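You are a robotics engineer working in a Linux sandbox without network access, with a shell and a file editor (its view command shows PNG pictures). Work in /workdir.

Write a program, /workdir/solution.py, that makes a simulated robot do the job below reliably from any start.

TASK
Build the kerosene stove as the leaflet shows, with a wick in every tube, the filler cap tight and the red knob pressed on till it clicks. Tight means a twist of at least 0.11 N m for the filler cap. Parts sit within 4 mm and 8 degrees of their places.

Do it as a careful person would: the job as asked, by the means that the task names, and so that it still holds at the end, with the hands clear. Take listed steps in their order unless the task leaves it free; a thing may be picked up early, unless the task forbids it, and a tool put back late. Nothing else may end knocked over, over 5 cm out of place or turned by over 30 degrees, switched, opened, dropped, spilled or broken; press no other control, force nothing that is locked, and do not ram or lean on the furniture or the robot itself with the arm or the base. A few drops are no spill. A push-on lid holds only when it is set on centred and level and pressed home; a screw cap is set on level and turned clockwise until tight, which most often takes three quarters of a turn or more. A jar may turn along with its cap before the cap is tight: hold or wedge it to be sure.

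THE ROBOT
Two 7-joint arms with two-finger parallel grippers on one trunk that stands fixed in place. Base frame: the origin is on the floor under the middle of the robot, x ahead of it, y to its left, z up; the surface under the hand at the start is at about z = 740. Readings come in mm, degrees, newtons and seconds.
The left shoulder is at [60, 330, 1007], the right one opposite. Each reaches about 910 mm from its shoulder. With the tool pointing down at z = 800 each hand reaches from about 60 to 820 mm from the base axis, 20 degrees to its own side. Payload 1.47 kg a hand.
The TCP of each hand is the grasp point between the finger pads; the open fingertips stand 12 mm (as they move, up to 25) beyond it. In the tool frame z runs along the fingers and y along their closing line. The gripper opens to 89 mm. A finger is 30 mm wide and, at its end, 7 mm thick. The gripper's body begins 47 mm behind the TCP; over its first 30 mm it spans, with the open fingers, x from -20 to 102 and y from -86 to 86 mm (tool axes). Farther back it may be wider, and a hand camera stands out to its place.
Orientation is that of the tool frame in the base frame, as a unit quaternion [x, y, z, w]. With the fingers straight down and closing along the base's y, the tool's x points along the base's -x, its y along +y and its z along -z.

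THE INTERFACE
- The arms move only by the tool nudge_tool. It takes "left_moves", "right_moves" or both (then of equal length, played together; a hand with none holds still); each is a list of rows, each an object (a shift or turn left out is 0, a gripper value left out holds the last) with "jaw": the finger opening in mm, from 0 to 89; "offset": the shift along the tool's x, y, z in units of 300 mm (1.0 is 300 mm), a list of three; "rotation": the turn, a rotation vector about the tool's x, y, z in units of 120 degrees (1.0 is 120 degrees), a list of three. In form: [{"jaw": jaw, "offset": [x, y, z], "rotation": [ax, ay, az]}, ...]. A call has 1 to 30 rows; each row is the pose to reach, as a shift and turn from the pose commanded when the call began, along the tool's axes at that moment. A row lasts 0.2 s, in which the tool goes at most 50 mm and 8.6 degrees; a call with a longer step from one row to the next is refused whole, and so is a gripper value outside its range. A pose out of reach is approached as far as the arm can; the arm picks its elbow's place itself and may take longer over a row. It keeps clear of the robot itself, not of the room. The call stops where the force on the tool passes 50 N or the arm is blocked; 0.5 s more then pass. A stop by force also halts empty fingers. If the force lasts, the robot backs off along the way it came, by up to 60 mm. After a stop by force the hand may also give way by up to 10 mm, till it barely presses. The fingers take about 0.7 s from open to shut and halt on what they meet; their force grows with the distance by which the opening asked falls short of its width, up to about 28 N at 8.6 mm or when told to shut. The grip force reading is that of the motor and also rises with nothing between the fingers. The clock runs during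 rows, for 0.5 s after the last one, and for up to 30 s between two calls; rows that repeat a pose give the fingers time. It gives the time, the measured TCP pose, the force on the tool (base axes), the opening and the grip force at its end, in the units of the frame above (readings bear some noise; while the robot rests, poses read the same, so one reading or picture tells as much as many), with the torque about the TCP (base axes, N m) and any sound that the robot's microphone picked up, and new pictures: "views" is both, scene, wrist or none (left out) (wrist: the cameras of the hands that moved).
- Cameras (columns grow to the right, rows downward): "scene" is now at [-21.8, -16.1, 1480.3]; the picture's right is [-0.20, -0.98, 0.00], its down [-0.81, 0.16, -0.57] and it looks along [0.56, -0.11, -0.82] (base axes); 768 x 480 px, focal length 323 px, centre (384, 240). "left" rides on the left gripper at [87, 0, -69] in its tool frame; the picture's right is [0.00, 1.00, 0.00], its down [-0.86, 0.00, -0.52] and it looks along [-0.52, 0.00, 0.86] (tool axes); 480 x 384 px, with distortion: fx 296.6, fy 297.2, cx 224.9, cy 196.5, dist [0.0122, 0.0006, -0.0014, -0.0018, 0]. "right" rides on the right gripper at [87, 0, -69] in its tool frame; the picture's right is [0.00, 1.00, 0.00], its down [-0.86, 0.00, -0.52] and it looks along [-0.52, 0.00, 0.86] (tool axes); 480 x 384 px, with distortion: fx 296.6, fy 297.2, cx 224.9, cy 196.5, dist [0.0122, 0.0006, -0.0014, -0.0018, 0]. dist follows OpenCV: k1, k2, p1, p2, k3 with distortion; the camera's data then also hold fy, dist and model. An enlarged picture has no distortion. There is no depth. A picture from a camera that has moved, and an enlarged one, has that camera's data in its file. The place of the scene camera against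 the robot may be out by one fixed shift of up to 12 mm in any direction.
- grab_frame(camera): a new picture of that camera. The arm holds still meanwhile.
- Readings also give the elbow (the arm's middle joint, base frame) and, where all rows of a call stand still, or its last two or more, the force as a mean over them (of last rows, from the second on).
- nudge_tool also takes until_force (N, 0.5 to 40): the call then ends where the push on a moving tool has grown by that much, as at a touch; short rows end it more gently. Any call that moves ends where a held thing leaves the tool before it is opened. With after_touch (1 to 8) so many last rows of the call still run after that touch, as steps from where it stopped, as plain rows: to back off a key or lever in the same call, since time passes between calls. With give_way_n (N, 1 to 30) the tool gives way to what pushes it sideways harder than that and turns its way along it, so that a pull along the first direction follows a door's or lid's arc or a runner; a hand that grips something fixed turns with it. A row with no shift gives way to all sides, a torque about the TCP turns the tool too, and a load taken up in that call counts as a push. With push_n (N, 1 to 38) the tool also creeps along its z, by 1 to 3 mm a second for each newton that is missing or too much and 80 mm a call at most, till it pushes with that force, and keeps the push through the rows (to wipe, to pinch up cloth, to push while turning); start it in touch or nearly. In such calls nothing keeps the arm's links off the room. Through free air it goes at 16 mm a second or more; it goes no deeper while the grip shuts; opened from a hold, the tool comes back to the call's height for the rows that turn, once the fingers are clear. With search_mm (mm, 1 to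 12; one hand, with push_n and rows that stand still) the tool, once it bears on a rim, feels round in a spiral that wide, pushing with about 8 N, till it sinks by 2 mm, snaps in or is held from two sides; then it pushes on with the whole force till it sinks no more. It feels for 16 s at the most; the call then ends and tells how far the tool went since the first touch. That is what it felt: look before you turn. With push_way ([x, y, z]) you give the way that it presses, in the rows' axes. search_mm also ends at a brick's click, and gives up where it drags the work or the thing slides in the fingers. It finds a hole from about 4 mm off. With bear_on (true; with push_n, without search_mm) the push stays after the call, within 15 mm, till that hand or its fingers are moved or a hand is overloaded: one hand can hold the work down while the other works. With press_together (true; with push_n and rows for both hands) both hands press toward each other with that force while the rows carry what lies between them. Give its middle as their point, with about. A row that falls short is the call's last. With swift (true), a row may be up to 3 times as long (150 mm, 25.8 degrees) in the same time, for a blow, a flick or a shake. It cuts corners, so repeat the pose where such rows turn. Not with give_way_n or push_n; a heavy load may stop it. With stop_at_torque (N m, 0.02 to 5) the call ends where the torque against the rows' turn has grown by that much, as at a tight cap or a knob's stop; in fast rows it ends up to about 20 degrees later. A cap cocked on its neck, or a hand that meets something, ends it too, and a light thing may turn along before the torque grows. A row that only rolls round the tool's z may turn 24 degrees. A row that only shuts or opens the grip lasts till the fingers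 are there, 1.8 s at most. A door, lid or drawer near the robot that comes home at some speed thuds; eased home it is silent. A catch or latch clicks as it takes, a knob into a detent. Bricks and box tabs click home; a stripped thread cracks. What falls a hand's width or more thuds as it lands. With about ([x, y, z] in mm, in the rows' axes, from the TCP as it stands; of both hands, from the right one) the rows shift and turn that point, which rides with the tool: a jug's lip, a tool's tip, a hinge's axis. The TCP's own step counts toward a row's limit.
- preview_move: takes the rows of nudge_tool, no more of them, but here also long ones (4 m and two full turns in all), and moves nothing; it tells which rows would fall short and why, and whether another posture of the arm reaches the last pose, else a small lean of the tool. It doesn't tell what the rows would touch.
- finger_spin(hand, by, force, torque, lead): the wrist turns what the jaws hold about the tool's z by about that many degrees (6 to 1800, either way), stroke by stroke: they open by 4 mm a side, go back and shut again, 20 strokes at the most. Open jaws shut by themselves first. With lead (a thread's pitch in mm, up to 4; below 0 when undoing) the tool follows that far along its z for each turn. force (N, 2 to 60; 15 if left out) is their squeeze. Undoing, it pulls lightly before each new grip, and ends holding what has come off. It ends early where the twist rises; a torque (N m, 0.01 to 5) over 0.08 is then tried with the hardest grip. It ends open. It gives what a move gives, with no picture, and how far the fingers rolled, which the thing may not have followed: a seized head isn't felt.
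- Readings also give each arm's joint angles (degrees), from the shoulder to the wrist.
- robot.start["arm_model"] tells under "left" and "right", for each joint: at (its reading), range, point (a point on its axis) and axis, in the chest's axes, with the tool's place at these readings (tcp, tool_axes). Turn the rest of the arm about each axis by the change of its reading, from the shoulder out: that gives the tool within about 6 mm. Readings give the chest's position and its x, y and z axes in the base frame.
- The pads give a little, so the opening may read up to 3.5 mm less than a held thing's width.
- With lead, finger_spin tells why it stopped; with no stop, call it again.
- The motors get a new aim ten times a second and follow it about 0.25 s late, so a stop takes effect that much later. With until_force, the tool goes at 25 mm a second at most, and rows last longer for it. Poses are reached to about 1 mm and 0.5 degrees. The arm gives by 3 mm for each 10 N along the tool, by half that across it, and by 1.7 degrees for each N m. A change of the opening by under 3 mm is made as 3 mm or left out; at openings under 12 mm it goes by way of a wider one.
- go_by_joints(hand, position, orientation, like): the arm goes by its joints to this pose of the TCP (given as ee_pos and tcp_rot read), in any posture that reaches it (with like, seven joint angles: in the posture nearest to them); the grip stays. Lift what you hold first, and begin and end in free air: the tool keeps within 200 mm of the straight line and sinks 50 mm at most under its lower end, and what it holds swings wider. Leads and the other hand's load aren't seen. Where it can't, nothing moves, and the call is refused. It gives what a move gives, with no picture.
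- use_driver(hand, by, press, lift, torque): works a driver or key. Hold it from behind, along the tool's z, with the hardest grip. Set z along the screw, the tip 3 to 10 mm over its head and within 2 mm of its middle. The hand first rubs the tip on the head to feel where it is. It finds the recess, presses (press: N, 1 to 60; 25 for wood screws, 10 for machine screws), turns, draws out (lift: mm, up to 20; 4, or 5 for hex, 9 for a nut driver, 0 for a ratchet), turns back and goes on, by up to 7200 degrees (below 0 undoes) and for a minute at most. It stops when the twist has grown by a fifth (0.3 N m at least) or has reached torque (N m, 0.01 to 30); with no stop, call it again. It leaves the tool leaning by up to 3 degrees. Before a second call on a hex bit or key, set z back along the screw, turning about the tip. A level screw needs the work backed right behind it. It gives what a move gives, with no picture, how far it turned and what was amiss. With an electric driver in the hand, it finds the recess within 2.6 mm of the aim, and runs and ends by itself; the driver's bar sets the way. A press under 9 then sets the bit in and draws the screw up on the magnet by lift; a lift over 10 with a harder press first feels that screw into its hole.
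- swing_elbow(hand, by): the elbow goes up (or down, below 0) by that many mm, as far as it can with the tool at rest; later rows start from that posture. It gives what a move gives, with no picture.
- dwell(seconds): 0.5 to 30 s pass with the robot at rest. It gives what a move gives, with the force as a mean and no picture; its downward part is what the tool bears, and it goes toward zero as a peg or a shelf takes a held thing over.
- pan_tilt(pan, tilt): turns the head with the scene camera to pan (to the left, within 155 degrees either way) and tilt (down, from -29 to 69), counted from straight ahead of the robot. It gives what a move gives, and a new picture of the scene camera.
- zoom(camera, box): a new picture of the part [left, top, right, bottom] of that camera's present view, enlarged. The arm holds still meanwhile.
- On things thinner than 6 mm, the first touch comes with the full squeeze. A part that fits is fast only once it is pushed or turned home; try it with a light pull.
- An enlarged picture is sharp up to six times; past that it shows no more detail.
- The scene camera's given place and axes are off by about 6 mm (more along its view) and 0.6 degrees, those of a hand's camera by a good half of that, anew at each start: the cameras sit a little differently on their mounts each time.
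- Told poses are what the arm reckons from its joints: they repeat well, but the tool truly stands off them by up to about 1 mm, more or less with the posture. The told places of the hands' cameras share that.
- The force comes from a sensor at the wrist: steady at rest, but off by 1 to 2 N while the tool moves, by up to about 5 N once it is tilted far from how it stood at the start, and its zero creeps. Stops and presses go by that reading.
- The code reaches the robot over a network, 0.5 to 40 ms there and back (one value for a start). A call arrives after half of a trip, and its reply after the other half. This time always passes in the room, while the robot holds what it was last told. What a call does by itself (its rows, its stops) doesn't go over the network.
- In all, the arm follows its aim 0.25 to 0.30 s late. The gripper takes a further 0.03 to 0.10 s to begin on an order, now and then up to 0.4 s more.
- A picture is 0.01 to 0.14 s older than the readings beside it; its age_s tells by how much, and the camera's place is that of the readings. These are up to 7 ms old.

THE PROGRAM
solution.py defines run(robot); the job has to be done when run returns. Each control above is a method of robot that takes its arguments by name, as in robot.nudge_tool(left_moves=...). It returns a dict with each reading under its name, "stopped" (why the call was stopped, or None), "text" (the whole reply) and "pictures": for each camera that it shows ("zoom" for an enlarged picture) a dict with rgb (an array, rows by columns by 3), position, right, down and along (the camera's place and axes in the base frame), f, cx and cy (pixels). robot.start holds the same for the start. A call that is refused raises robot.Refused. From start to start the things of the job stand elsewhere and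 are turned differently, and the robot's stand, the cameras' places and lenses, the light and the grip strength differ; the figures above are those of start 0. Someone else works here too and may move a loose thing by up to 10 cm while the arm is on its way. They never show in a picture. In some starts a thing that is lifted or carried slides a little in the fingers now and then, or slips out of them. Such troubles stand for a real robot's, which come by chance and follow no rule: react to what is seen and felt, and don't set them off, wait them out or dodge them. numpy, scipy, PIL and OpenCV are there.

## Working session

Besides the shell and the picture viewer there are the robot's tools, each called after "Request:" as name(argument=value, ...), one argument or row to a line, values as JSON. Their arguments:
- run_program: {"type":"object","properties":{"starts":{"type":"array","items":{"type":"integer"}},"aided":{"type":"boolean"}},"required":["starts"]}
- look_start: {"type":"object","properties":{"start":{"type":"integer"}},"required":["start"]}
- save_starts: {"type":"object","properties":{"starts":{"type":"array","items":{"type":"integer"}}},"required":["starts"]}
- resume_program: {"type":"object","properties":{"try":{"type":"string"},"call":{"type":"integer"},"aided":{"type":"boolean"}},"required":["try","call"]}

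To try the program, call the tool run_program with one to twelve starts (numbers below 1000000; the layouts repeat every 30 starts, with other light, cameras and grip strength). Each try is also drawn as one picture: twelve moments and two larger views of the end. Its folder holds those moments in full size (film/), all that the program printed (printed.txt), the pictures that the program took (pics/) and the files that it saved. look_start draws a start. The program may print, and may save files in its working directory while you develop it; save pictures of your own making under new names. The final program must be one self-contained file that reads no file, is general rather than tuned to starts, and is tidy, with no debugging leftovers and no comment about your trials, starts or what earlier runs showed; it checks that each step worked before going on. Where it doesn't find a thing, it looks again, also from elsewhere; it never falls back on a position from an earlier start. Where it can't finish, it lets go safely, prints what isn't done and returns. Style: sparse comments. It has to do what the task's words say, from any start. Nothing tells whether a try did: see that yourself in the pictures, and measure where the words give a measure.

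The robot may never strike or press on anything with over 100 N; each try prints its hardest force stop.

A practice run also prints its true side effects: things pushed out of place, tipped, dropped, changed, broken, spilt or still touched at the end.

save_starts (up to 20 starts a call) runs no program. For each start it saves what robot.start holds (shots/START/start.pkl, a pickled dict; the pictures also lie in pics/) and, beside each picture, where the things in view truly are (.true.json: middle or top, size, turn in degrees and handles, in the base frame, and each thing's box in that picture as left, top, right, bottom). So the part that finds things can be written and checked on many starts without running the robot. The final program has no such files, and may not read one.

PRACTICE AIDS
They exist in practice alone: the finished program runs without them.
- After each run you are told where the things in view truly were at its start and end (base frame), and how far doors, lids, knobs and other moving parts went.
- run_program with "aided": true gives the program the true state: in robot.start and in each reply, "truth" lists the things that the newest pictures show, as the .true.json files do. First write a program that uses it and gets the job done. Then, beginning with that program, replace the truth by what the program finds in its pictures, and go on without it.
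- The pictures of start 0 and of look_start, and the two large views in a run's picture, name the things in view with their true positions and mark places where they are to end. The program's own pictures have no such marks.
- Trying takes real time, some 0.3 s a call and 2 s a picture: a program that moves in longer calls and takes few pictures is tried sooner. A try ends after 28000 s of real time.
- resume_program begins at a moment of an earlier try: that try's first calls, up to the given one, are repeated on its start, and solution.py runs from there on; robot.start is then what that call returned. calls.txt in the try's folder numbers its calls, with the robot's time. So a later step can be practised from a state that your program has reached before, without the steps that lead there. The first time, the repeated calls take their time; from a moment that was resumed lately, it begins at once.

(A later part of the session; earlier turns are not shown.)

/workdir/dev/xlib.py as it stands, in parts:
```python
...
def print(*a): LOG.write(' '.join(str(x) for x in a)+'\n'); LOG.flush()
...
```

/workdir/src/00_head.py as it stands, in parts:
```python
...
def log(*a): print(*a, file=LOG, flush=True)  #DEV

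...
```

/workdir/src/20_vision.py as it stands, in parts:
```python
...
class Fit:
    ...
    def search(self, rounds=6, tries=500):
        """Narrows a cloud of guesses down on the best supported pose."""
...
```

View /workdir/runs/026_start170/film.png

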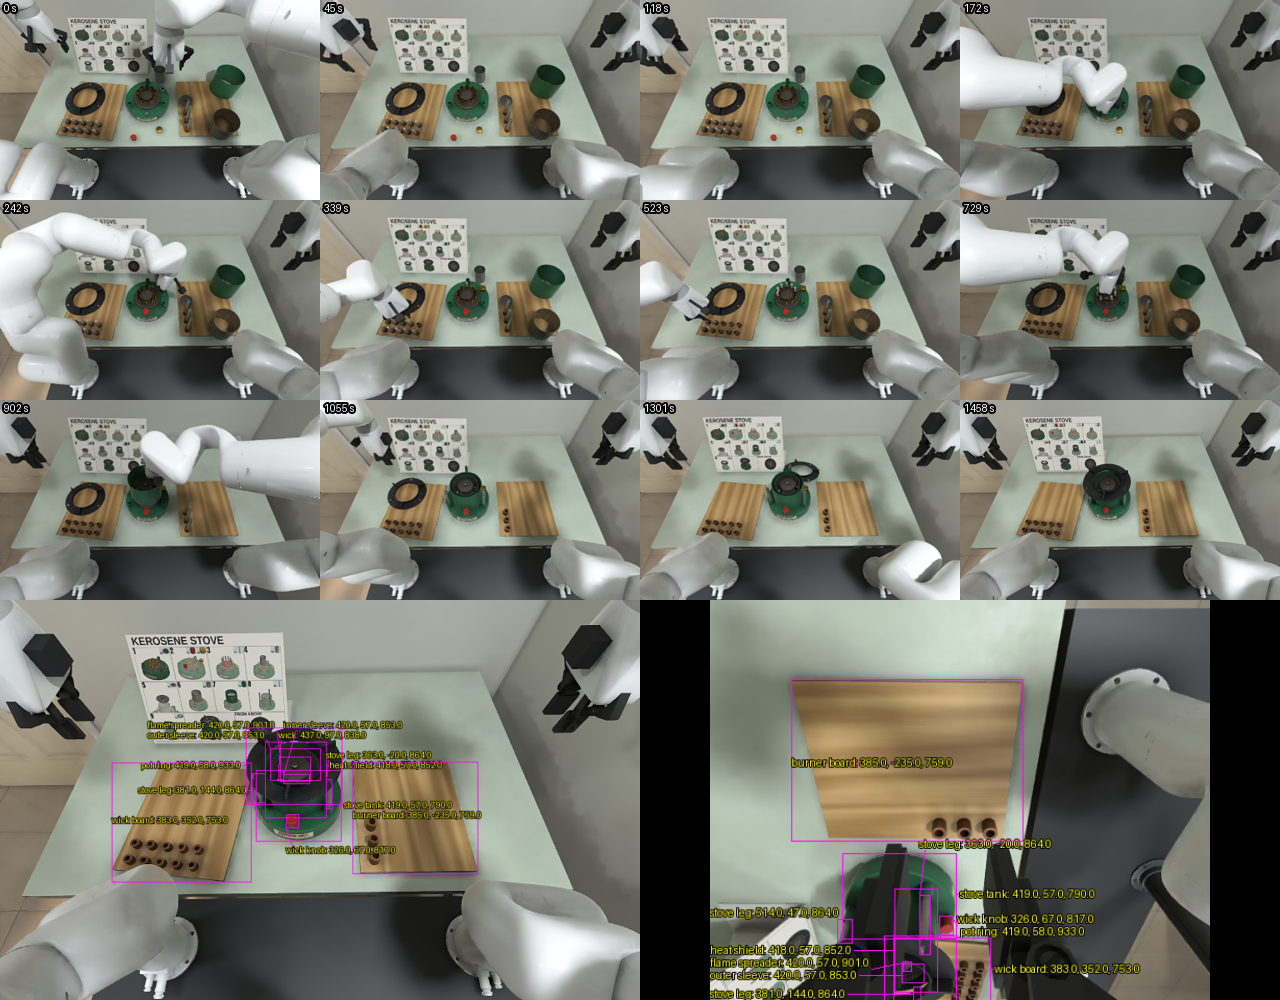

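```bash
cd /workdir && grep -n -i "ring" src/10_shapes.py src/30_things.py | head -30; sed -n '/^class Grip/,/^class Thing/p' src/30_things.py; cat dev/lg.sh; head -c 1500 runs/026_start170/calls.txt; ls runs/026_start170
```

```text
src/10_shapes.py:90:        rings = [segment(a, b, int(norm(np.subtract(a, b)) / 6) + 1)[0] for a, b in self.lines]
src/10_shapes.py:94:            rings += [circle(x, y, r, z, int(np.clip(2.5 * r, 1, 20 + 0.8 * r)))[0] for r, z in profile]
src/10_shapes.py:95:        return np.vstack(rings)
src/10_shapes.py:141:RING = (tube(107.6, 0, 2.3, 65.9, [(107.6, 2), (66.1, 0)]) + tube(69.4, 2.3, 15.2, 65.7, [(69.4, 15.2), (65.7, 15.2)])
src/30_things.py:64:    """A sort of part. Its marks (paint, weight, radius, heights) are rings of colour around its axis.
src/30_things.py:118:    Kind('pot ring', RING, DARK, ((DARK, 1, 85, (7,)), (DARK, -0.6, 42, (7,)), (DARK, -0.4, 122, (7,))),
class Grip:
    """The fingers close on the axis, or on a wall at the offset, and reach from top down to level."""
    width: float
    level: float
    top: float
    offset: float = 0.0
    cost: float = 0.0
    tilts = 0, 12, -12, 22, -22, 31, -31, 39, -39, 46, -46

    def pose(self, tilt, side=1):
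        """The tool in the part's frame, with the pads centred on the gripped stretch."""
        bite, slope = self.top - self.level, np.tan(np.radians(abs(tilt))) + 1e-9
        across = max(min(31 * np.cos(np.radians(tilt)), bite / slope) - bite * slope, 0) / 2
        way = 1 if tilt >= 0 else -1
        return (shift(way * across, side * self.offset, self.level) @ tool_down(0, tilt)
                @ shift(way * 15.5, 0, -fingertip(self.width)))


@dataclass(frozen=True)
class FlankGrip:
    """For a lying part: the leading corner of the pads stands at level and only so far beyond the axis."""
    width: float
    level: float
    beyond: float
    cost: float = 20.0
    tilts: tuple = (31, -31, 39, -39) + STEEP
    offset = 0.0

    def pose(self, tilt, side=1):
        way = np.sign(tilt)
        return (shift(-way * self.beyond, 0, self.level) @ tool_down(0, tilt)
                @ shift(-way * 15.5, 0, -fingertip(self.width)))


class EndGrip(FlankGrip):
    """For a rod that lies against something: a corner of each pad covers one of its ends."""

    def pose(self, tilt, side=1):
        corner = shift(tilt * (15.5 - self.beyond), 0, self.beyond - fingertip(self.width))
        return shift(z=self.level) @ turn(x=90) @ tool_down(0) @ corner


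@dataclass(eq=False)
class Kind:
    """A sort of part. Its marks (paint, weight, radius, heights) are rings of colour around its axis.
    Above its seat it is lined up at the hovers, meets its guide at entry and may be let go below guided.
    The telltale shows at one end only; a reversible part has two like ends."""
    name: str
    shape: Shape
    paint: tuple
    marks: tuple
    grips: tuple = ()
    hovers: tuple = ()
    entry: float = 0.0
    guided: float = 0.0
    count: int = 1
    holder: Shape = None
    telltale: Shape = None
    reversible: bool = False
    tipping: float = 0.0
    period: int = 0

    def radius(self):
        return max(np.hypot(x, y) + r for x, y, r, *_ in self.shape.tubes)

    def height(self):
        return max(row[5] for row in self.shape.tubes)

    @property
    def span(self):
        return max(self.radius, self.height / 2)

    @property
    def flip(self):
        return shift(z=self.height) @ turn(y=180)

    @property
    def may_lie(self):
        return self.reversible or self.telltale is not None

    @property
    def tumbles(self):
        """So small that it may be found any way up."""
        return bool(self.span < 20)

    def rest(self, tip=0, angle=0):
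        """The pose on a floor at the origin, tipped over toward that angle."""
        pose = turn(z=angle) @ turn(y=tip) @ shift(z=-self.height / 2)
        return shift(z=-self.shape.lowest(pose)) @ pose


STOVE = Kind('tank', TANK, GREEN, ((GREEN, 1, 88, (50,)), (GREEN, -0.5, 45, (66,)), (GREEN, -0.3, 130, (45,))),
             period=360)
KINDS = {kind.name: kind for kind in (
    Kind('heat shield', SHIELD, GREEN, ((GREEN, 1, 70, (40, 70, 100)), (GREEN, -0.5, 95, (70,))),
         (Grip(3.7, 101, 115, 72.3),), (138, 45), 8, 4, reversible=True, tipping=4),
    Kind('pot ring', RING, DARK, ((DARK, 1, 85, (7,)), (DARK, -0.6, 42, (7,)), (DARK, -0.4, 122, (7,))),
         (Grip(4.6, 4.5, 15, 67.5),), (28,), 13, 4, tipping=1, period=120),
    Kind('outer sleeve', OUTER, DARK, ((DARK, 1, 54, (25, 55, 85)), (DARK, -0.8, 80, (30, 80))),
         (Grip(4.5, 82, 100, 56.7),), (130, 72), 8, 4, reversible=True, tipping=5),
    Kind('inner sleeve', INNER, DARK, ((DARK, 1, 26, (20, 45, 75)), (DARK, -0.8, 50, (20, 70))),
         (Grip(63, 60, 85), Grip(7, 68, 85, 29, 25), FlankGrip(63, 72, 10)), (70,), 8, 4, reversible=True, tipping=9),
    Kind('flame spreader', SPREADER, GREY, ((GREY, 1, 24, (14,)), (GREY, -0.8, 47, (12,))),
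         (Grip(17.7, 14, 26),), (23,), 8, 4, tipping=5),
    Kind('leg', LEG, NEUTRAL, ((BROWN, 0.5, 9, (15, 28)), (GREY, 0.5, 0, (65, 90, 115))),
         (Grip(14, 103, 125), FlankGrip(14, 85, 4.5), FlankGrip(14, 112, 4.5, 28)), (45,), 30, 16,
         count=3, holder=LEG_HOLDER, telltale=LEG_PIN),
    Kind('wick', WICK, NEUTRAL, ((BROWN, 0.6, 9, (10, 18)), (PALE, 0.4, 0, (40, 52))),
         (Grip(10, 36, 53), FlankGrip(10, 45, 2.5), FlankGrip(10, 35, 2.5, 25), EndGrip(52, 26, 2.5, 40, (1, -1))),
         (45,), 30, 21, count=10, holder=WICK_HOLDER, reversible=True),
    Kind('red knob', KNOB, RED, ((RED, 1, 6, (12,)), (RED, -0.5, 24, (12,))),
         (Grip(27, 4, 21), Grip(27, 11, 21, cost=10), FlankGrip(27, 18, 10), FlankGrip(27, 25, 10, 25, STEEP),
          FlankGrip(27, 25, 6, 35, STEEP[4:])),
         (26,), 11, 4, telltale=KNOB_HOLE, tipping=14),
    Kind('filler cap', CAP, BRASS, ((BRASS, 1, 8, (9,)), (BRASS, -0.8, 26, (9,))),
         (Grip(30, 3, 16), Grip(30, 8, 16, cost=15), FlankGrip(30, 18, 12),
          FlankGrip(30, 22, 7, 35, STEEP[4:])),
         (19,), 4, 2.5, telltale=CAP_HOLE, tipping=14))}


@dataclass(eq=False)
class Thing:
#!/bin/bash
d=${1:-$(ls -d runs/* | tail -1)}; sed 's/  */ /g; s/, /,/g; s/stopped in row [0-9]* ([a-z]* hand): the force on the tool changed[^"]*/TOUCH/' $d/log.txt | cut -c1-230
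1 1.8 s nudge_tool
2 7.0 s go_by_joints
3 8.7 s nudge_tool
4 13.7 s go_by_joints
5 13.7 s zoom
6 13.7 s zoom
7 13.8 s zoom
8 13.8 s zoom
9 13.8 s zoom
10 13.8 s zoom
11 13.8 s zoom
12 18.9 s zoom
13 19.1 s preview_move
14 22.4 s nudge_tool
15 22.4 s zoom
16 22.6 s preview_move
17 26.1 s nudge_tool
18 26.1 s zoom
19 26.1 s zoom
20 26.3 s preview_move
21 30.6 s nudge_tool
22 30.6 s zoom
23 30.6 s zoom
24 30.8 s preview_move
25 35.1 s nudge_tool
26 35.1 s zoom
27 35.1 s zoom
28 35.3 s preview_move
29 38.6 s nudge_tool
30 38.6 s zoom
31 38.7 s preview_move
32 44.6 s nudge_tool
33 46.3 s nudge_tool
34 47.7 s go_by_joints
35 47.7 s zoom
36 47.9 s preview_move
37 51.6 s nudge_tool
38 51.6 s zoom
39 51.8 s preview_move
40 55.1 s nudge_tool
41 55.1 s zoom
42 55.1 s zoom
43 55.3 s preview_move
44 59.6 s nudge_tool
45 59.6 s zoom
46 59.6 s zoom
47 59.8 s preview_move
48 64.1 s nudge_tool
49 64.1 s zoom
50 64.1 s zoom
51 64.3 s preview_move
52 67.4 s nudge_tool
53 67.4 s zoom
54 67.5 s preview_move
55 73.3 s nudge_tool
56 75.7 s nudge_tool
57 77.1 s swing_elbow
58 96.1 s preview_move
59 101.2 s nudge_tool
60 105.8 s nudge_tool
61 105.8 s zoom
62 105.9 s preview_move
63 110.3 s nudge_tool
64 110.3 s zoom
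65 110.4 s preview_move
66 114.8 s nudge_tool
67 114.8 s zoom
68 114.8 s preview_move
69 118.1 s nudge_tool
70 118.1 s zoom
71 125.6 s preview_move
72 130.6 s nudge_tool
73 135.3 s nudge_tool
74 135.3 s zoom
75 135.5 s preview_move
76 139.8 s nudge_tool
77 139.8 s zoom
78 140.0 s preview_calls.txt
dump.pkl
film
film.png
fit001_refit.jpg
fit004_held.jpg
fit007_seated.jpg
fit008_refit.jpg
fit011_held.jpg
fit014_seated.jpg
fit019_seated.jpg
fit020_refit.jpg
fit023_held.jpg
fit026_seated.jpg
fit027_refit.jpg
fit030_held.jpg
fit033_seated.jpg
fit034_refit.jpg
fit037_held.jpg
fit040_seated.jpg
fit041_refit.jpg
fit044_held.jpg
fit047_seated.jpg
fit048_refit.jpg
fit051_held.jpg
fit054_seated.jpg
fit055_refit.jpg
fit058_held.jpg
fit061_seated.jpg
fit062_refit.jpg
fit065_held.jpg
fit068_seated.jpg
fit069_refit.jpg
fit070_refit.jpg
fit073_held.jpg
fit076_seated.jpg
fit077_refit.jpg
fit080_held.jpg
fit083_seated.jpg
fit084_refit.jpg
fit087_held.jpg
fit090_seated.jpg
fit091_refit.jpg
fit094_held.jpg
fit097_seated.jpg
fit098_refit.jpg
fit101_held.jpg
fit104_held.jpg
fit107_seated.jpg
fit108_refit.jpg
fit111_held.jpg
fit114_held.jpg
fit117_seated.jpg
fit118_refit.jpg
fit121_held.jpg
fit124_held.jpg
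fit127_held.jpg
fit130_held.jpg
fit133_seated.jpg
fit134_refit.jpg
fit137_held.jpg
fit140_held.jpg
fit143_held.jpg
fit146_seated.jpg
fit147_refit.jpg
fit150_held.jpg
fit153_held.jpg
fit156_seated.jpg
fit157_refit.jpg
fit160_held.jpg
fit163_seated.jpg
fit164_refit.jpg
fit165_refit.jpg
fit166_tank.jpg
fit167_tank.jpg
fit168_refit.jpg
fit169_refit.jpg
fit170_refit.jpg
fit173_held.jpg
fit176_seated.jpg
log.txt
pics
printed.txt
solution.py
```

```bash
cd /workdir && cat src/40_arm.py; cat src/05_dev.py
```

```text
# ---------------------------------------------------------------- arms

class Arm:
    """Its load lay in the tool's frame as taken and now lies at hold; felt is how far it hung below at a touch."""
    WRIST_BACK, WRIST_ASIDE, UPPER, FORE = 247.0, 76.0, 297.7, 351.2
    NEAR, FAR = 160.0, 636.0
    HOME_JOINTS = [-9, -36, 0, 118, 0, 97, 81]

    def __init__(self, robot, name):
        self.robot, self.name = robot, name
        self.side = 1 if name == 'left' else -1
        self.shoulder = np.array([60.0, 330.0 * self.side, 1007.0])
        self.reply = robot.start
        self.aim = self.pose
        self.home = shift(330, 370 * self.side, 1150) @ tool_down(-90 * self.side)
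        self.load = self.grip = self.taken = self.hold = self.felt = None

    def read(self, key):
        return np.array(self.reply[f'{self.name}_{key}'], float)

    @property
    def pose(self):
        pose = shift(*self.read('ee_pos'))
        pose[:3, :3] = Rotation.from_quat(self.read('tcp_rot')).as_matrix()
        return pose

    @property
    def width(self):
        return float(self.read('width'))

    @property
    def empty(self):
        return self.width < 1.5

    def bearing(self, point):
        return np.degrees(np.arctan2(point[1] - self.shoulder[1], point[0] - self.shoulder[0]))

    def winding(self, pose):
        """Roll of the wrist, 0 to 360; the last joint's stops lie at both ends."""
        return (heading(pose) - self.bearing(pose[:3, 3])) % 360

    def wrist(self, pose):
        flange = carry(pose, [0, 0, -self.WRIST_BACK]) - self.shoulder
        aside = flange - pose[:3, 2] * (flange @ pose[:3, 2])
        return flange - self.WRIST_ASIDE * aside / norm(aside)

    def links(self):
        """Points along the upper arm and the forearm."""
        elbow, wrist = self.read('elbow'), self.shoulder + self.wrist(self.pose)
        return np.vstack([np.linspace(self.shoulder, elbow, 6), np.linspace(elbow, wrist, 7)])

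    def bend(self, pose):
        """Angle by which the tool points below the forearm's axis; near 0 the wrist may flip over."""
        wrist = self.wrist(pose)
        span = norm(wrist)
        at_wrist = np.arccos(min(1, (span ** 2 + self.FORE ** 2 - self.UPPER ** 2) / (2 * span * self.FORE)))
        pitch = np.arcsin(wrist[2] / span) - at_wrist - np.radians(12.7)
        return np.degrees(np.arcsin(pose[:3, 2] @ np.r_[wrist[:2] / norm(wrist[:2]) * np.sin(pitch), -np.cos(pitch)]))

    def slack(self, pose):
        """How far inside the arm's reach a pose lies."""
        span = norm(self.wrist(pose))
        if not self.NEAR < span < self.FAR:
            return min(self.FAR - span, span - self.NEAR)
        return min(self.FAR - span, span - self.NEAR, 3 * (160 - abs(self.winding(pose) - 180)), 3 * self.bend(pose))

    def within_reach(self, pose):
        for _ in range(4):
            wrist = self.wrist(pose)
            excess = norm(wrist) - np.clip(norm(wrist), self.NEAR, self.FAR)
            if not excess:
                break
            pose = shift(*polar(-excess, self.bearing(pose[:3, 3]))) @ pose
        return pose

    def between(self, a, b, fractions):
        """Poses on the way from a to b that keep within reach, and the wrist bent and off its stops."""
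        lean_a, lean_b = (turn(z=-heading(p)) @ shift(*-p[:3, 3]) @ p for p in (a, b))
        swing = turn_of(inverse(lean_a) @ lean_b)
        wind_a, wind_b = self.winding(a), self.winding(b)
        least_bend, poses = min(25, self.bend(a), self.bend(b)), []
        for s in fractions:
            point = a[:3, 3] + s * (b[:3, 3] - a[:3, 3])
            yaw = self.bearing(point) + wind_a + s * (wind_b - wind_a)
            pose = shift(*point) @ turn(z=yaw) @ lean_a @ turn(*s * swing)
            if 0.001 < s < 0.999:
                lack = max(0, least_bend - self.bend(pose))
                pose = shift(*point) @ turn(*polar(lack, self.bearing(point) + 90)) @ shift(*-point) @ pose
                pose = self.within_reach(pose)
            poses.append(pose)
        return poses

    def glide(self, a, b, speed=45.0, ramp=2):
        """Rows of an eased move."""
        marks = np.linspace(0, 1, 25)
        probe = self.between(a, b, marks)
        cost = np.cumsum([0] + [row_count(p, q, speed) for p, q in zip(probe, probe[1:])])
        count = int(np.ceil(cost[-1])) + ramp
        middle = np.arange(count) + 0.5
        steps = np.minimum(1, np.minimum(middle, count - middle) / max(ramp, 0.5))
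        poses = [a]
        for pose in self.between(a, b, np.interp(np.cumsum(steps) / steps.sum() * cost[-1], cost, marks)):
            last, parts = poses[-1], int(row_count(poses[-1], pose, 45) / 1.08) + 1
            step = inverse(last) @ pose
            poses += [last @ motion(np.r_[step[:3, 3], turn_of(step)] * (i + 1) / parts) for i in range(parts)]
        return poses[1:]

    def rows(self, poses, jaw=None):
        rows, swing = [], np.zeros(3)
        for pose in poses:
            step = inverse(self.aim) @ pose
            short = turn_of(step)
            swing = min(short, short * (1 - 360 / max(norm(short), 1e-6)), key=lambda way: norm(way - swing))
            rows.append({'offset': (step[:3, 3] / 300).tolist(), 'rotation': (swing / 120).tolist()})
        return rows if jaw is None else [{**row, 'jaw': float(jaw)} for row in rows]

    def play(self, poses, jaw=None, **options):
        """Runs through the poses; gives the reason for a stop, or None."""
        while poses:
            count = 1
            while count < min(30, len(poses)) and norm(turn_of(inverse(self.aim) @ poses[count])) < 170:
                count += 1
            part, poses = poses[:count], poses[count:]
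            self.reply = self.robot.nudge_tool(**{f'{self.name}_moves': self.rows(part, jaw)}, **options)
            self.aim = part[-1]
            self.say(f'play{count}')  #DEV
            stop = self.reply['stopped'] or ('out of reach' if 'out of reach' in self.reply['text'] else None)
            if stop or 'push_n' in options:
                self.aim = self.pose
            if self.load and self.empty:
                part, self.load = self.load, None
                part.pose = self.pose @ self.hold
                raise Trouble(f'the {part.kind.name} slipped out of the fingers')
            if stop:
                return stop
        return None

    def settle(self):
        """Corrects the commanded pose where a stop has left it unknown."""
        goal = self.aim
        for _ in range(3):
            miss = inverse(goal) @ self.pose
            if norm(miss[:3, 3]) < 1.5 and norm(turn_of(miss)) < 0.8:
                return
            log('   settle', miss[:3, 3], turn_of(miss))  #DEV
            self.aim = self.pose
            if self.feel(goal):
                break
        if norm(self.pose[:3, 3] - goal[:3, 3]) > 3:
            self.aim = self.pose
            raise Trouble(f'the {self.name} hand did not reach its place')

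    def move(self, *goals, jaw=None, speed=45.0, rest=2):
        poses = []
        for a, b in zip((self.aim,) + goals, goals):
            poses += self.glide(a, b, speed)
        stop = self.play(poses + [goals[-1]] * rest, jaw)
        if stop:
            raise Trouble(stop)
        self.settle()

    def feel(self, goal, speed=4.0, force=4.0):
        """A slow move that ends at a touch; tells whether it did."""
        self.play(self.glide(self.aim, goal, speed, 1) + [goal], until_force=force)
        return bool(self.reply['stopped'])

    def jaws(self, opening):
        self.play([self.aim] * 3, opening)
        return self.width

    def can_follow(self, *goals):
        marks = np.linspace(0, 1, 30 // len(goals) + 1)[1:]
        poses = [pose for a, b in zip((self.aim,) + goals, goals) for pose in self.between(a, b, marks)]
        text = self.robot.preview_move(**{f'{self.name}_moves': self.rows(poses)})['text']
        log('   preview', text[:300])  #DEV
        return 'every row is in reach' in text

    @property
    def twisted(self):
        joints = self.read('joint angles')
        return abs(joints[2]) > 55 or abs(joints[4]) > 110 or joints[5] < 0

    def untwist(self):
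        """Goes home by the joints, into a posture with the elbow up."""
        self.reply = self.robot.go_by_joints(
            hand=self.name, position=self.home[:3, 3].tolist(), like=self.HOME_JOINTS,
            orientation=Rotation.from_matrix(self.home[:3, :3]).as_quat().tolist())
        self.aim = self.pose
        self.say('untwist')  #DEV

    def raise_elbow(self):
        wrist = self.wrist(self.aim)
        span = norm(wrist)
        along = (span ** 2 + self.UPPER ** 2 - self.FORE ** 2) / (2 * span)
        across = np.sqrt(max(self.UPPER ** 2 - along ** 2, 0))
        top = self.shoulder[2] + (along * wrist[2] + across * norm(wrist[:2])) / span
        sag = top - self.read('elbow')[2]
        if sag > 20:
            with contextlib.suppress(self.robot.Refused):
                self.reply = self.robot.swing_elbow(hand=self.name, by=float(sag))
            self.say(f'elbow {sag:.0f}')  #DEV

    def say(self, tag):  #DEV
        L, h = self.reply, self.name  #DEV
        extra = [l for l in L['text'].split('\n') if not l.startswith(('time', 'left_', 'right_', 'chest', 'head', 'left joints', 'right joints'))]  #DEV
        log('   ', tag, 't', L['time'], h[0], L[h + '_ee_pos'], 'y%.0f l%.0f' % (heading(self.pose), 180 - lean(self.pose)), 'F', L[h + '_ft_force'], 'Tz', L[h + '_ft_torque'][2], 'w', L[h + '_width'], 'q', [int(q) for q in L[h + '_joint angles']], 'b%.0f' % self.bend(self.pose), 'e', (self.pose - self.aim)[:3, 3].round(1), extra or '')  #DEV
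import os  #DEV
VIEWS = [0]  #DEV
def note_view(view, picture):  #DEV
    VIEWS[0] += 1; view.number = VIEWS[0]  #DEV
    dump('view', (view.number, view.camera.name, view.hands, view.links))  #DEV
def dump(tag, data):  #DEV
    if LOG:  #DEV
        with open('dump.pkl', 'ab') as f: pickle.dump((tag, data), f)  #DEV
def note_bench(bench, views, tag='bench'):  #DEV
    dump(tag, dict(views=[v.number for v in views], cameras={n: (c.error, c.white) for n, c in bench.cameras.items()}, tank=bench.tank.pose, boards=bench.boards,  #DEV
                   **{g: [(t.kind.name, t.pose, t.seat) if isinstance(t, Part) else ('leaflet' if t.shape is LEAFLET_BULK else 'holder', t.pose, None) for t in getattr(bench, g)] for g in ('loose', 'fitted', 'fixtures')}))  #DEV
def name_of(shape): return next((n for n, s in globals().items() if s is shape and n.isupper()), None)  #DEV
FITS = [0]  #DEV
def note_fit(tag, fit, before):  #DEV
    FITS[0] += 1; q = fit.quality(); ims = []  #DEV
    d = fit.pose @ inverse(before)  #DEV
    each = [(o.view.camera.name[0], int(o.count), round(float(o.support(np.zeros((1, 6)), 1.5)[0] / (o.count + 5)), 2)) for o in fit.outlines()]  #DEV
    log(f'  fit{FITS[0]} {tag} q {q:.2f}', each, 'at', fit.pose[:3, 3], 'd', fit.pose[:3, 3] - before[:3, 3], 'rot', turn_of(d).round(1), 'lean %.1f' % lean(fit.pose), 'sd', fit.spread[:5])  #DEV
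    if tag != 'tank': dump('fit', dict(n=FITS[0], tag=tag, shape=name_of(fit.shape), start=fit.start, before=before, pose=fit.pose, axes=fit.axes, doubt=fit.doubt, q=q, views=[(v.number, v.pose, v.play) for v in fit.views], others=[(name_of(o.shape), o.pose) for o in fit.others]))  #DEV
    if tag == 'tank' and q > 0.55: return  #DEV
    for o in fit.outlines(5.0):  #DEV
        im = ((o.view.rgb / 255) ** 0.75 * 255).astype(np.uint8)[..., ::-1].copy()  #DEV
        for p in o.pixels: cv2.circle(im, tuple(np.round(p).astype(int).tolist()), 1, (255, 0, 255), -1)  #DEV
        ims.append(cv2.resize(im, None, fx=384 / im.shape[0], fy=384 / im.shape[0], interpolation=cv2.INTER_AREA))  #DEV
    if ims: cv2.imwrite(f'fit{FITS[0]:03d}_{tag}.jpg', np.hstack(ims), [cv2.IMWRITE_JPEG_QUALITY, 80])  #DEV
```

```bash
cd /workdir && dev/lg.sh runs/026_start170 | sed -n '/==== pot ring go 0/,$p' | grep -v 'elbow\|untwist\|preview\|way ' | grep -n 'w [3-6]\.[0-9]\|====\|TROUBLE\|fit\|slides\|plan' | cut -c1-200 | tail -60; python3 - <<'E'
import cv2,numpy as np,glob
ims=[cv2.imread(f) for f in ['runs/026_start170/fit166_tank.jpg','runs/026_start170/fit167_tank.jpg','runs/026_start170/fit173_held.jpg']]
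W=max(i.shape[1] for i in ims)
row1=np.hstack(ims[:2]); W=max(row1.shape[1],ims[2].shape[1])
pad=lambda i:np.pad(i,((0,0),(0,W-i.shape[1]),(0,0)))
cv2.imwrite('view/a.png',np.vstack([pad(row1),pad(ims[2])]))
E
```

```text
1:==== pot ring go 0 t 1024 cpu 184
2:plan pot ring cost 1.4 left slant 0 0 wind 258 302 open 21 level 4.5 stopover False cpu 185
6: fit164 refit q 0.78 [('l',235,0.74),('s',428,0.8)] at [442.97 412.31 748.96] d [0.51 1.09 0.6 ] rot [-0.2 0.1 0. ] lean 0.2 sd [0.33 0.2 0.18 0.07 0.07]
9: play3 t 1047.0 l [510.0,409.5,777.8] y-92 l0 F [-0.6,0.4,0.2] Tz -0.06 w 5.2 q [-14,16,4,131,-2,32,79] b32 e [-0.3 -0.1 0.4] 
10: play5 t 1048.5 l [509.9,409.2,822.8] y-92 l0 F [-0.4,-0.2,-2.1] Tz -0.02 w 5.2 q [-14,10,4,130,-1,38,78] b39 e [-0.4 -0.4 0.4] 
13:TROUBLE the pot ring slipped out of the fingers
14:==== pot ring go 1 t 1050 cpu 186
32:plan pot ring cost 1.3 left slant 0 0 wind 260 302 open 21 level 4.5 stopover False cpu 194
36: fit165 refit q 0.77 [('l',239,0.72),('s',429,0.8)] at [478.09 411.08 748.96] d [ 0.77 0.68 -0.22] rot [ 0. -0. -0.] lean 0.2 sd [0.33 0.21 0.18 0.06 0.07]
39: play3 t 1118.5 l [545.4,409.7,777.6] y-91 l0 F [-0.3,-0.1,0.7] Tz -0.03 w 5.2 q [-9,21,0,123,0,34,79] b35 e [-0.1 -0. 0.2] 
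40: play5 t 1120.0 l [545.7,409.5,822.7] y-91 l0 F [-0.2,-0.5,-2.2] Tz 0.0 w 5.2 q [-9,15,0,123,0,40,79] b41 e [ 0.2 -0.2 0.3] 
42: play30 t 1126.7 l [483.3,67.4,977.8] y-90 l0 F [4.7,5.3,-0.3] Tz -0.23 w 5.2 q [12,5,19,109,-2,65,123] b66 e [2.9 3.1 1.5] 
43: play1 t 1127.5 l [483.2,67.4,977.7] y-90 l0 F [4.4,5.3,-0.3] Tz -0.25 w 5.2 q [12,5,19,109,-2,65,123] b66 e [2.8 3.1 1.4] 
45: play4 t 1128.8 l [480.8,65.5,977.3] y-90 l0 F [5.3,6.1,-0.2] Tz -0.25 w 5.2 q [12,4,20,110,-2,65,123] b65 e [0.4 1.2 1. ] 
47: play3 t 1129.9 l [477.0,60.1,974.3] y-90 l1 F [-0.2,-0.6,-1.7] Tz 0.02 w 5.2 q [13,5,20,109,-1,65,123] b66 e [-3.4 -4.2 -2. ] 
49: play4 t 1131.2 l [479.6,64.5,976.4] y-90 l0 F [-0.4,-0.5,-2.0] Tz 0.01 w 5.2 q [13,5,20,109,-2,66,123] b66 e [-0.8 0.2 0.1] 
50: fit166 tank q 0.42 [('l',55,0.45)] at [414.86 59.72 741.63] d [ 2.77 -4.74 1.63] rot [-0. -0. 0.] lean 0.0 sd [1.01 0.99 0.53 0. 0. ]
51: fit167 tank q 0.33 [('s',324,0.35)] at [411.5 62.88 740.03] d [-0.59 -1.58 0.03] rot [ 0. 0. -0.7] lean 0.0 sd [1.25 1.3 0.98 0. 0. ]
52:TROUBLE the tank is not where it was
53:==== pot ring go 2 t 1131 cpu 195
54: play9 t 1134.8 l [479.9,64.8,1031.0] y-90 l0 F [-0.2,1.8,-1.9] Tz -0.34 w 5.6 q [13,3,20,102,-1,74,123] b75 e [-0.5 0.5 -0.3] 
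56:TROUBLE the pot ring slipped out of the fingers
57:==== pot ring go 3 t 1140 cpu 196
70:plan pot ring cost 3.1 right slant 3 0 wind 139 160 open 21 level 4.5 stopover False cpu 205
74: fit168 refit q 0.72 [('r',294,0.75),('s',343,0.7)] at [608.01 -68.58 745.09] d [ 0.11 0.83 -0.48] rot [-0. -0.1 0.1] lean 2.6 sd [0.36 0.29 0.31 0.09 0.08]
77: play3 t 1194.5 r [621.8,-1.5,771.4] y170 l3 F [-0.5,1.1,-0.6] Tz 0.05 w 4.8 q [21,51,13,73,-12,58,47] b58 e [0.3 0.1 0. ] 
78: play5 t 1196.0 r [622.1,-1.5,816.5] y170 l2 F [-0.6,0.8,-3.0] Tz 0.03 w 5.2 q [19,48,16,72,-13,63,47] b63 e [0.6 0.1 0.1] 
81:TROUBLE the pot ring slipped out of the fingers
82:==== pot ring go 4 t 1199 cpu 206
112:plan pot ring cost 7.2 right slant 15 0 wind 229 244 open 21 level 4.5 stopover False cpu 231
117: fit169 refit q 0.69 [('r',276,0.7),('s',255,0.69)] at [615.04 -9.32 768.36] d [-0.73 1.06 -0.11] rot [ 0.1 -0. -0.3] lean 15.0 sd [0.29 0.41 0.35 0.09 0.09]
120: play3 t 1326.6 r [557.3,-2.4,813.5] y-98 l15 F [-0.7,-0.1,2.1] Tz 0.01 w 4.8 q [27,41,2,82,10,66,-57] b63 e [0.1 0.4 0.7] 
122:TROUBLE the pot ring slipped out of the fingers
123:==== pot ring go 5 t 1328 cpu 236
147:plan pot ring cost 7.7 right slant 1 22 wind 125 143 open 21 level 4.5 stopover False cpu 257
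149: fit170 refit q 0.66 [('r',243,0.69),('s',353,0.64)] at [608.03 -4.27 782.07] d [ 0.31 0.07 -1. ] rot [ 0.4 -0. -0.3] lean 23.3 sd [0.49 0.46 0.2 0.07 0.07]
152: play3 t 1427.0 r [583.2,-67.1,814.3] y151 l1 F [-0.5,0.9,-0.4] Tz 0.04 w 4.4 q [13,33,14,98,-9,50,60] b50 e [0.6 0.6 1.2] 
153: play5 t 1429.3 r [583.8,-67.3,858.9] y151 l1 F [-0.2,1.5,-3.6] Tz 0.03 w 4.4 q [13,29,15,96,-7,55,59] b55 e [1.2 0.4 0.8] 
155: play22 t 1434.4 r [419.6,-12.0,981.1] y-176 l22 F [-0.6,1.4,-3.0] Tz -0.05 w 4.4 q [21,-10,24,130,-14,42,50] b40 e [ 1.3 -0.7 0.8] 
157: play3 t 1435.5 r [418.7,-10.7,980.5] y-176 l22 F [-0.4,0.8,-3.4] Tz -0.03 w 4.4 q [21,-10,24,130,-15,42,51] b40 e [0.4 0.6 0.2] 
158: fit171 tank q 0.56 [('r',51,0.61)] at [419.99 57.72 742.11] d [2.31 1.12 2.11] rot [-0. -0. 0.] lean 0.0 sd [0.64 0.97 0.74 0. 0. ]
159: fit172 tank q 0.65 [('s',286,0.65)] at [416.81 56.44 742.34] d [-0.87 -0.16 2.34] rot [ 0. 0. -0.3] lean 0.0 sd [1.15 1.29 0.82 0. 0. ]
160: slides [(0.67,0.67),(0.67,0.67),(0.67,0.67),(0.59,0.56),(0.55,0.51),(0.67,0.67),(0.68,0.67)]
161: fit173 held q 0.68 [('r',151,0.65),('s',286,0.7)] at [417.73 55.54 946.11] d [-1.36 -1.47 -2.04] rot [-0.2 -0.3 0.6] lean 0.5 sd [0.33 0.28 0.26 0.12 0.11]
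162: play5 t 1439.2 r [418.8,-9.1,982.1] y-176 l22 F [-0.5,0.7,-3.3] Tz 0.0 w 4.4 q [21,-9,24,130,-14,43,51] b41 e [-0.3 0.9 -0.1] 
163: play5 t 1440.7 r [418.9,-9.8,971.4] y-176 l22 F [-0.8,1.0,-2.9] Tz -0.03 w 4.4 q [20,-9,25,131,-15,41,52] b39 e [-0.2 0.2 0.2] 
164: play9 t 1443.0 r [418.8,-9.7,963.2] y-176 l22 F [-0.5,0.6,-3.4] Tz 0.01 w 4.4 q [20,-8,25,132,-16,40,53] b38 e [-0.3 0.3 0. ] 
165: play6 t 1444.7 r [419.3,-9.1,953.2] y-176 l22 F [-0.3,1.0,-2.9] Tz -0.04 w 4.4 q [20,-7,25,132,-17,38,54] b36 e [0.2 0.9 0. ] 
169: fit174 tank q 0.63 [('r',68,0.69)] at [418.59 57.63 740.75] d [0.91 1.03 0.75] rot [ 0. -0. -0.] lean 0.0 sd [0.76 0.87 0.85 0. 0. ]
170: fit175 tank q 0.63 [('s',257,0.64)] at [417.38 56.43 741.66] d [-0.3 -0.17 1.66] rot [ 0. 0. -0.3] lean 0.0 sd [1.14 1.3 0.84 0. 0. ]
172: fit176 seated q 0.63 [('r',236,0.6),('s',300,0.66)] at [418.65 56.71 918.27] d [ 0.15 0.32 -1.73] rot [-0.2 -0.6 -0.1] lean 0.6 sd [0.31 0.36 0.23 0.1 0.14]
```

View /workdir/view/a.png

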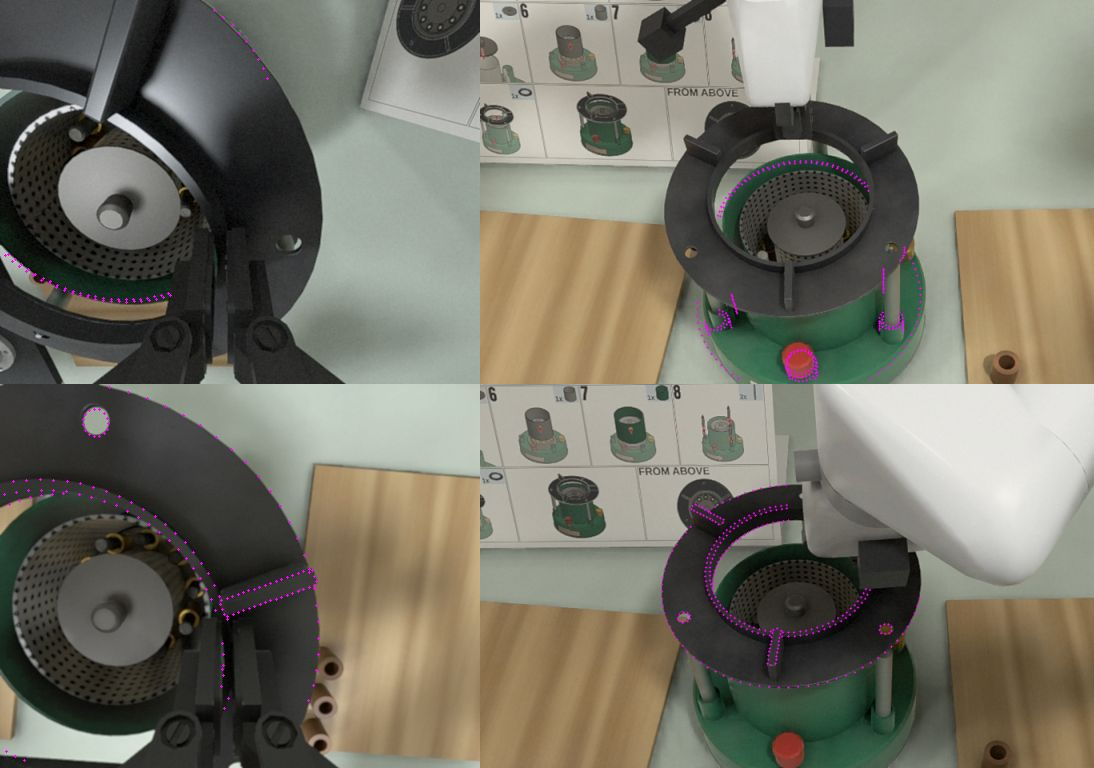

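```bash
cd /workdir && cat > dev/slides.py <<'E'
import sys,re,glob
for d in sorted(sum([glob.glob('runs/'+a+'*') for a in sys.argv[1:]],[])):
    kind=None; out=[]; first=False
    for l in open(d+'/log.txt'):
        m=re.match(r'==== (.*) go (\d)',l)
        if m: kind=m.group(1); first=True
        if 'slipped out' in l: out.append(kind[:6]+':OUT')
        m=re.search(r'fit\d+ held q.* d \[([^\]]*)\] rot \[([^\]]*)\]',l)
        if m:
            dd=[float(x) for x in m.group(1).split()]; r=[float(x) for x in m.group(2).split()]
            if dd[2]<-3.2 or max(map(abs,r))>4: out.append('%s:%.0f/%.0f%s'%(kind[:6],dd[2],max(map(abs,r)),'' if first else "'"))
            first=False
    print(d[5:],' '.join(out))
E
python3 dev/slides.py 02[0-3] 026; ls runs | cut -c1-3 | uniq -c | tail -12
```

```text
020_start66 
020_start72 
021_start101 inner :-20/1 inner :-4/1'
021_start84 leg:-4/3'
021_start85 flame :OUT outer :-5/0 heat s:-7/0 pot ri:-4/2
021_start86 pot ri:-5/4
021_start87 wick:-4/2' heat s:-5/2
021_start88 
021_start89 outer :-4/0 pot ri:-3/2
021_start99 
022_start114 heat s:OUT
022_start117 flame :-5/1 pot ri:-4/2 pot ri:-4/0'
022_start120 flame :-4/2
022_start121 wick:-8/15 wick:-5/1' wick:-5/2' leg:-3/0 pot ri:-3/1
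022_start122 filler:-4/0 wick:-2/14 wick:-7/16' pot ri:-5/2
022_start123 leg:11/9' leg:19/26
022_start129 filler:OUT
022_start131 wick:-0/4 pot ri:-10/6
023_start124 outer :-3/0'
023_start125 
023_start126 wick:-5/1 wick:-3/1'
023_start127 pot ri:-3/1
023_start128 wick:-4/0 pot ri:OUT
023_start130 wick:OUT wick:OUT
023_start132 inner :-6/0 heat s:OUT heat s:-11/3 pot ri:-4/2
023_start133 
026_start170 wick:OUT heat s:-4/0' leg:-20/1 pot ri:OUT pot ri:OUT pot ri:OUT pot ri:OUT
026_start171 pot ri:-3/2
026_start172 pot ri:-3/1
026_start173 leg:-4/0 pot ri:-5/2
      2 015
      2 016
      4 017
      2 018
      2 019
      2 020
      8 021
      8 022
      8 023
      6 024
      4 025
      4 026
```

```bash
cd /workdir && awk '$2>1040 && $2<1052' runs/026_start170/calls.txt; cp solution.py /tmp/sol_dev.py; cat > solution.py <<'E'
import numpy as np
def run(robot):
    def go(zs, jaw=None, tag=''):
        rows=[{'offset':[0,0,-z/300], **({} if jaw is None else {'jaw':jaw})} for z in zs]
        r=robot.nudge_tool(left_moves=rows)
        print(tag, r['time'], r['left_ee_pos'], 'w', r['left_width'], 'g', r['left_gripper_force'], r['left_ft_force'], r['left_ft_torque'], r['stopped'])
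        return r
    go([0]*3, 0, 'shut')
    go([3,6,9,12,15], None, 'lift')
    for i in range(6):
        r=go([0]*20, None, 'hold')
        if r['left_width']<1.5: return
    for i in range(8):
        r=go([15,30,30,15,0,0], None, 'updown')
        if r['left_width']<1.5: return
E
```

```text
656 1041.1 s nudge_tool
657 1041.1 s zoom
658 1041.1 s zoom
659 1042.8 s nudge_tool
660 1045.5 s nudge_tool
661 1047.0 s nudge_tool
662 1048.5 s nudge_tool
663 1048.7 s preview_move
664 1050.3 s nudge_tool
```

Request:
resume_program(
  try="026_start170",
  call=660,
)

```text
start 170: the program ran to its end; ended at 1089 s after 16 calls; force stops 0; side effects: stove ring is still touched; picture: runs/027_start170/film.png
truly, at the start (base frame, mm): stove tank middle [410.0, 67.0, 790.0], turned -90.0 degrees; wick middle [255.0, 468.0, 776.0], turned -97.0 degrees; wick middle [251.0, 428.0, 776.0], turned -97.0 degrees; wick middle [246.0, 388.0, 776.0], turned -97.0 degrees; wick middle [242.0, 348.0, 776.0], turned -97.0 degrees; wick middle [237.0, 309.0, 776.0], turned -97.0 degrees; wick middle [297.0, 463.0, 776.0], turned -97.0 degrees; wick middle [293.0, 423.0, 776.0], turned -97.0 degrees; wick middle [288.0, 383.0, 776.0], turned -97.0 degrees; wick middle [283.0, 344.0, 776.0], turned -97.0 degrees; wick middle [279.0, 304.0, 776.0], turned -97.0 degrees; inner sleeve middle [577.0, 1.0, 782.0], turned 166.0 degrees; outer sleeve middle [256.0, -289.0, 799.0], turned -177.0 degrees; heat shield middle [499.0, -357.0, 805.0], turned -128.0 degrees; flame spreader middle [413.0, -140.0, 762.0], turned -90.0 degrees; stove leg middle [250.0, -130.0, 818.0], turned -90.0 degrees
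truly, at the end (base frame, mm): stove tank middle [411.0, 66.0, 790.0], turned -90.0 degrees; wick middle [426.0, 107.0, 838.0], turned -122.0 degrees; wick middle [425.0, 24.0, 838.0], turned -127.0 degrees; inner sleeve middle [412.0, 66.0, 853.0], turned 180.0 degrees; outer sleeve middle [412.0, 66.0, 853.0], turned -26.0 degrees; heat shield middle [412.0, 65.0, 852.0], turned -75.0 degrees; flame spreader middle [413.0, 66.0, 901.0], turned -70.0 degrees; stove leg middle [363.0, -16.0, 864.0], turned -92.0 degrees; stove leg middle [364.0, 148.0, 864.0], turned -70.0 degrees; stove leg middle [507.0, 65.0, 864.0], turned -81.0 degrees; pot ring middle [443.0, 413.0, 774.0], turned -91.0 degrees; filler cap middle [458.0, -16.0, 810.0], turned 139.0 degrees; wick knob middle [317.0, 66.0, 817.0], turned -23.0 degrees; wick board middle [383.0, 352.0, 753.0], turned -97.0 degrees; stove leaflet middle [722.0, 279.0, 873.0], turned -93.0 degrees; burner board middle [385.0, -235.0, 759.0], turned -90.0 degrees
shut 1047.0 [509.9, 409.4, 777.6] w 5.2 g 26.8 [-0.6, 0.4, 0.2] [0.01, -0.04, -0.06] None
lift 1048.5 [509.7, 409.4, 792.4] w 5.2 g 26.3 [-0.3, 0.0, -2.0] [0.0, -0.22, -0.01] None
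hold 1053.0 [509.8, 409.4, 792.6] w 5.2 g 27.1 [-0.1, -0.2, -2.1] [0.01, -0.19, -0.01] None
hold 1057.6 [509.8, 409.4, 792.6] w 5.2 g 26.9 [-0.3, -0.2, -2.1] [0.02, -0.21, -0.01] None
hold 1062.1 [509.8, 409.4, 792.6] w 5.2 g 26.7 [-0.4, -0.3, -2.2] [0.04, -0.24, -0.01] None
hold 1066.6 [509.8, 409.4, 792.6] w 5.2 g 26.8 [-0.4, -0.3, -2.3] [0.04, -0.24, -0.02] None
hold 1071.1 [509.8, 409.4, 792.6] w 5.2 g 27.2 [-0.5, -0.2, -2.2] [0.03, -0.24, -0.01] None
hold 1075.6 [509.8, 409.5, 792.6] w 5.2 g 26.7 [-0.2, -0.4, -2.4] [0.05, -0.21, 0.0] None
updown 1077.3 [509.7, 409.5, 792.7] w 5.2 g 26.5 [-0.4, -0.2, -2.4] [0.03, -0.24, 0.0] None
updown 1079.0 [510.1, 409.6, 792.1] w 5.2 g 27.4 [-0.4, -0.3, -2.1] [0.06, -0.25, 0.0] None
updown 1080.7 [510.3, 409.7, 792.4] w 5.2 g 26.7 [-0.3, -0.3, -2.3] [0.06, -0.22, 0.0] None
updown 1082.5 [510.3, 409.7, 792.7] w 5.2 g 27.1 [-0.3, -0.3, -2.3] [0.03, -0.22, 0.01] None
updown 1084.2 [510.2, 409.5, 792.4] w 5.2 g 26.7 [-0.4, -0.2, -2.2] [0.03, -0.25, -0.01] None
updown 1085.9 [509.9, 409.6, 792.2] w 5.2 g 27.4 [-0.2, -0.2, -2.2] [0.03, -0.21, 0.01] None
updown 1087.6 [510.4, 409.7, 792.8] w 5.2 g 27.1 [-0.4, -0.2, -2.0] [0.05, -0.25, -0.01] None
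updown 1089.3 [510.1, 409.9, 792.8] w 5.2 g 27.3 [-0.5, -0.1, -2.1] [0.0, -0.25, 0.01] None
```

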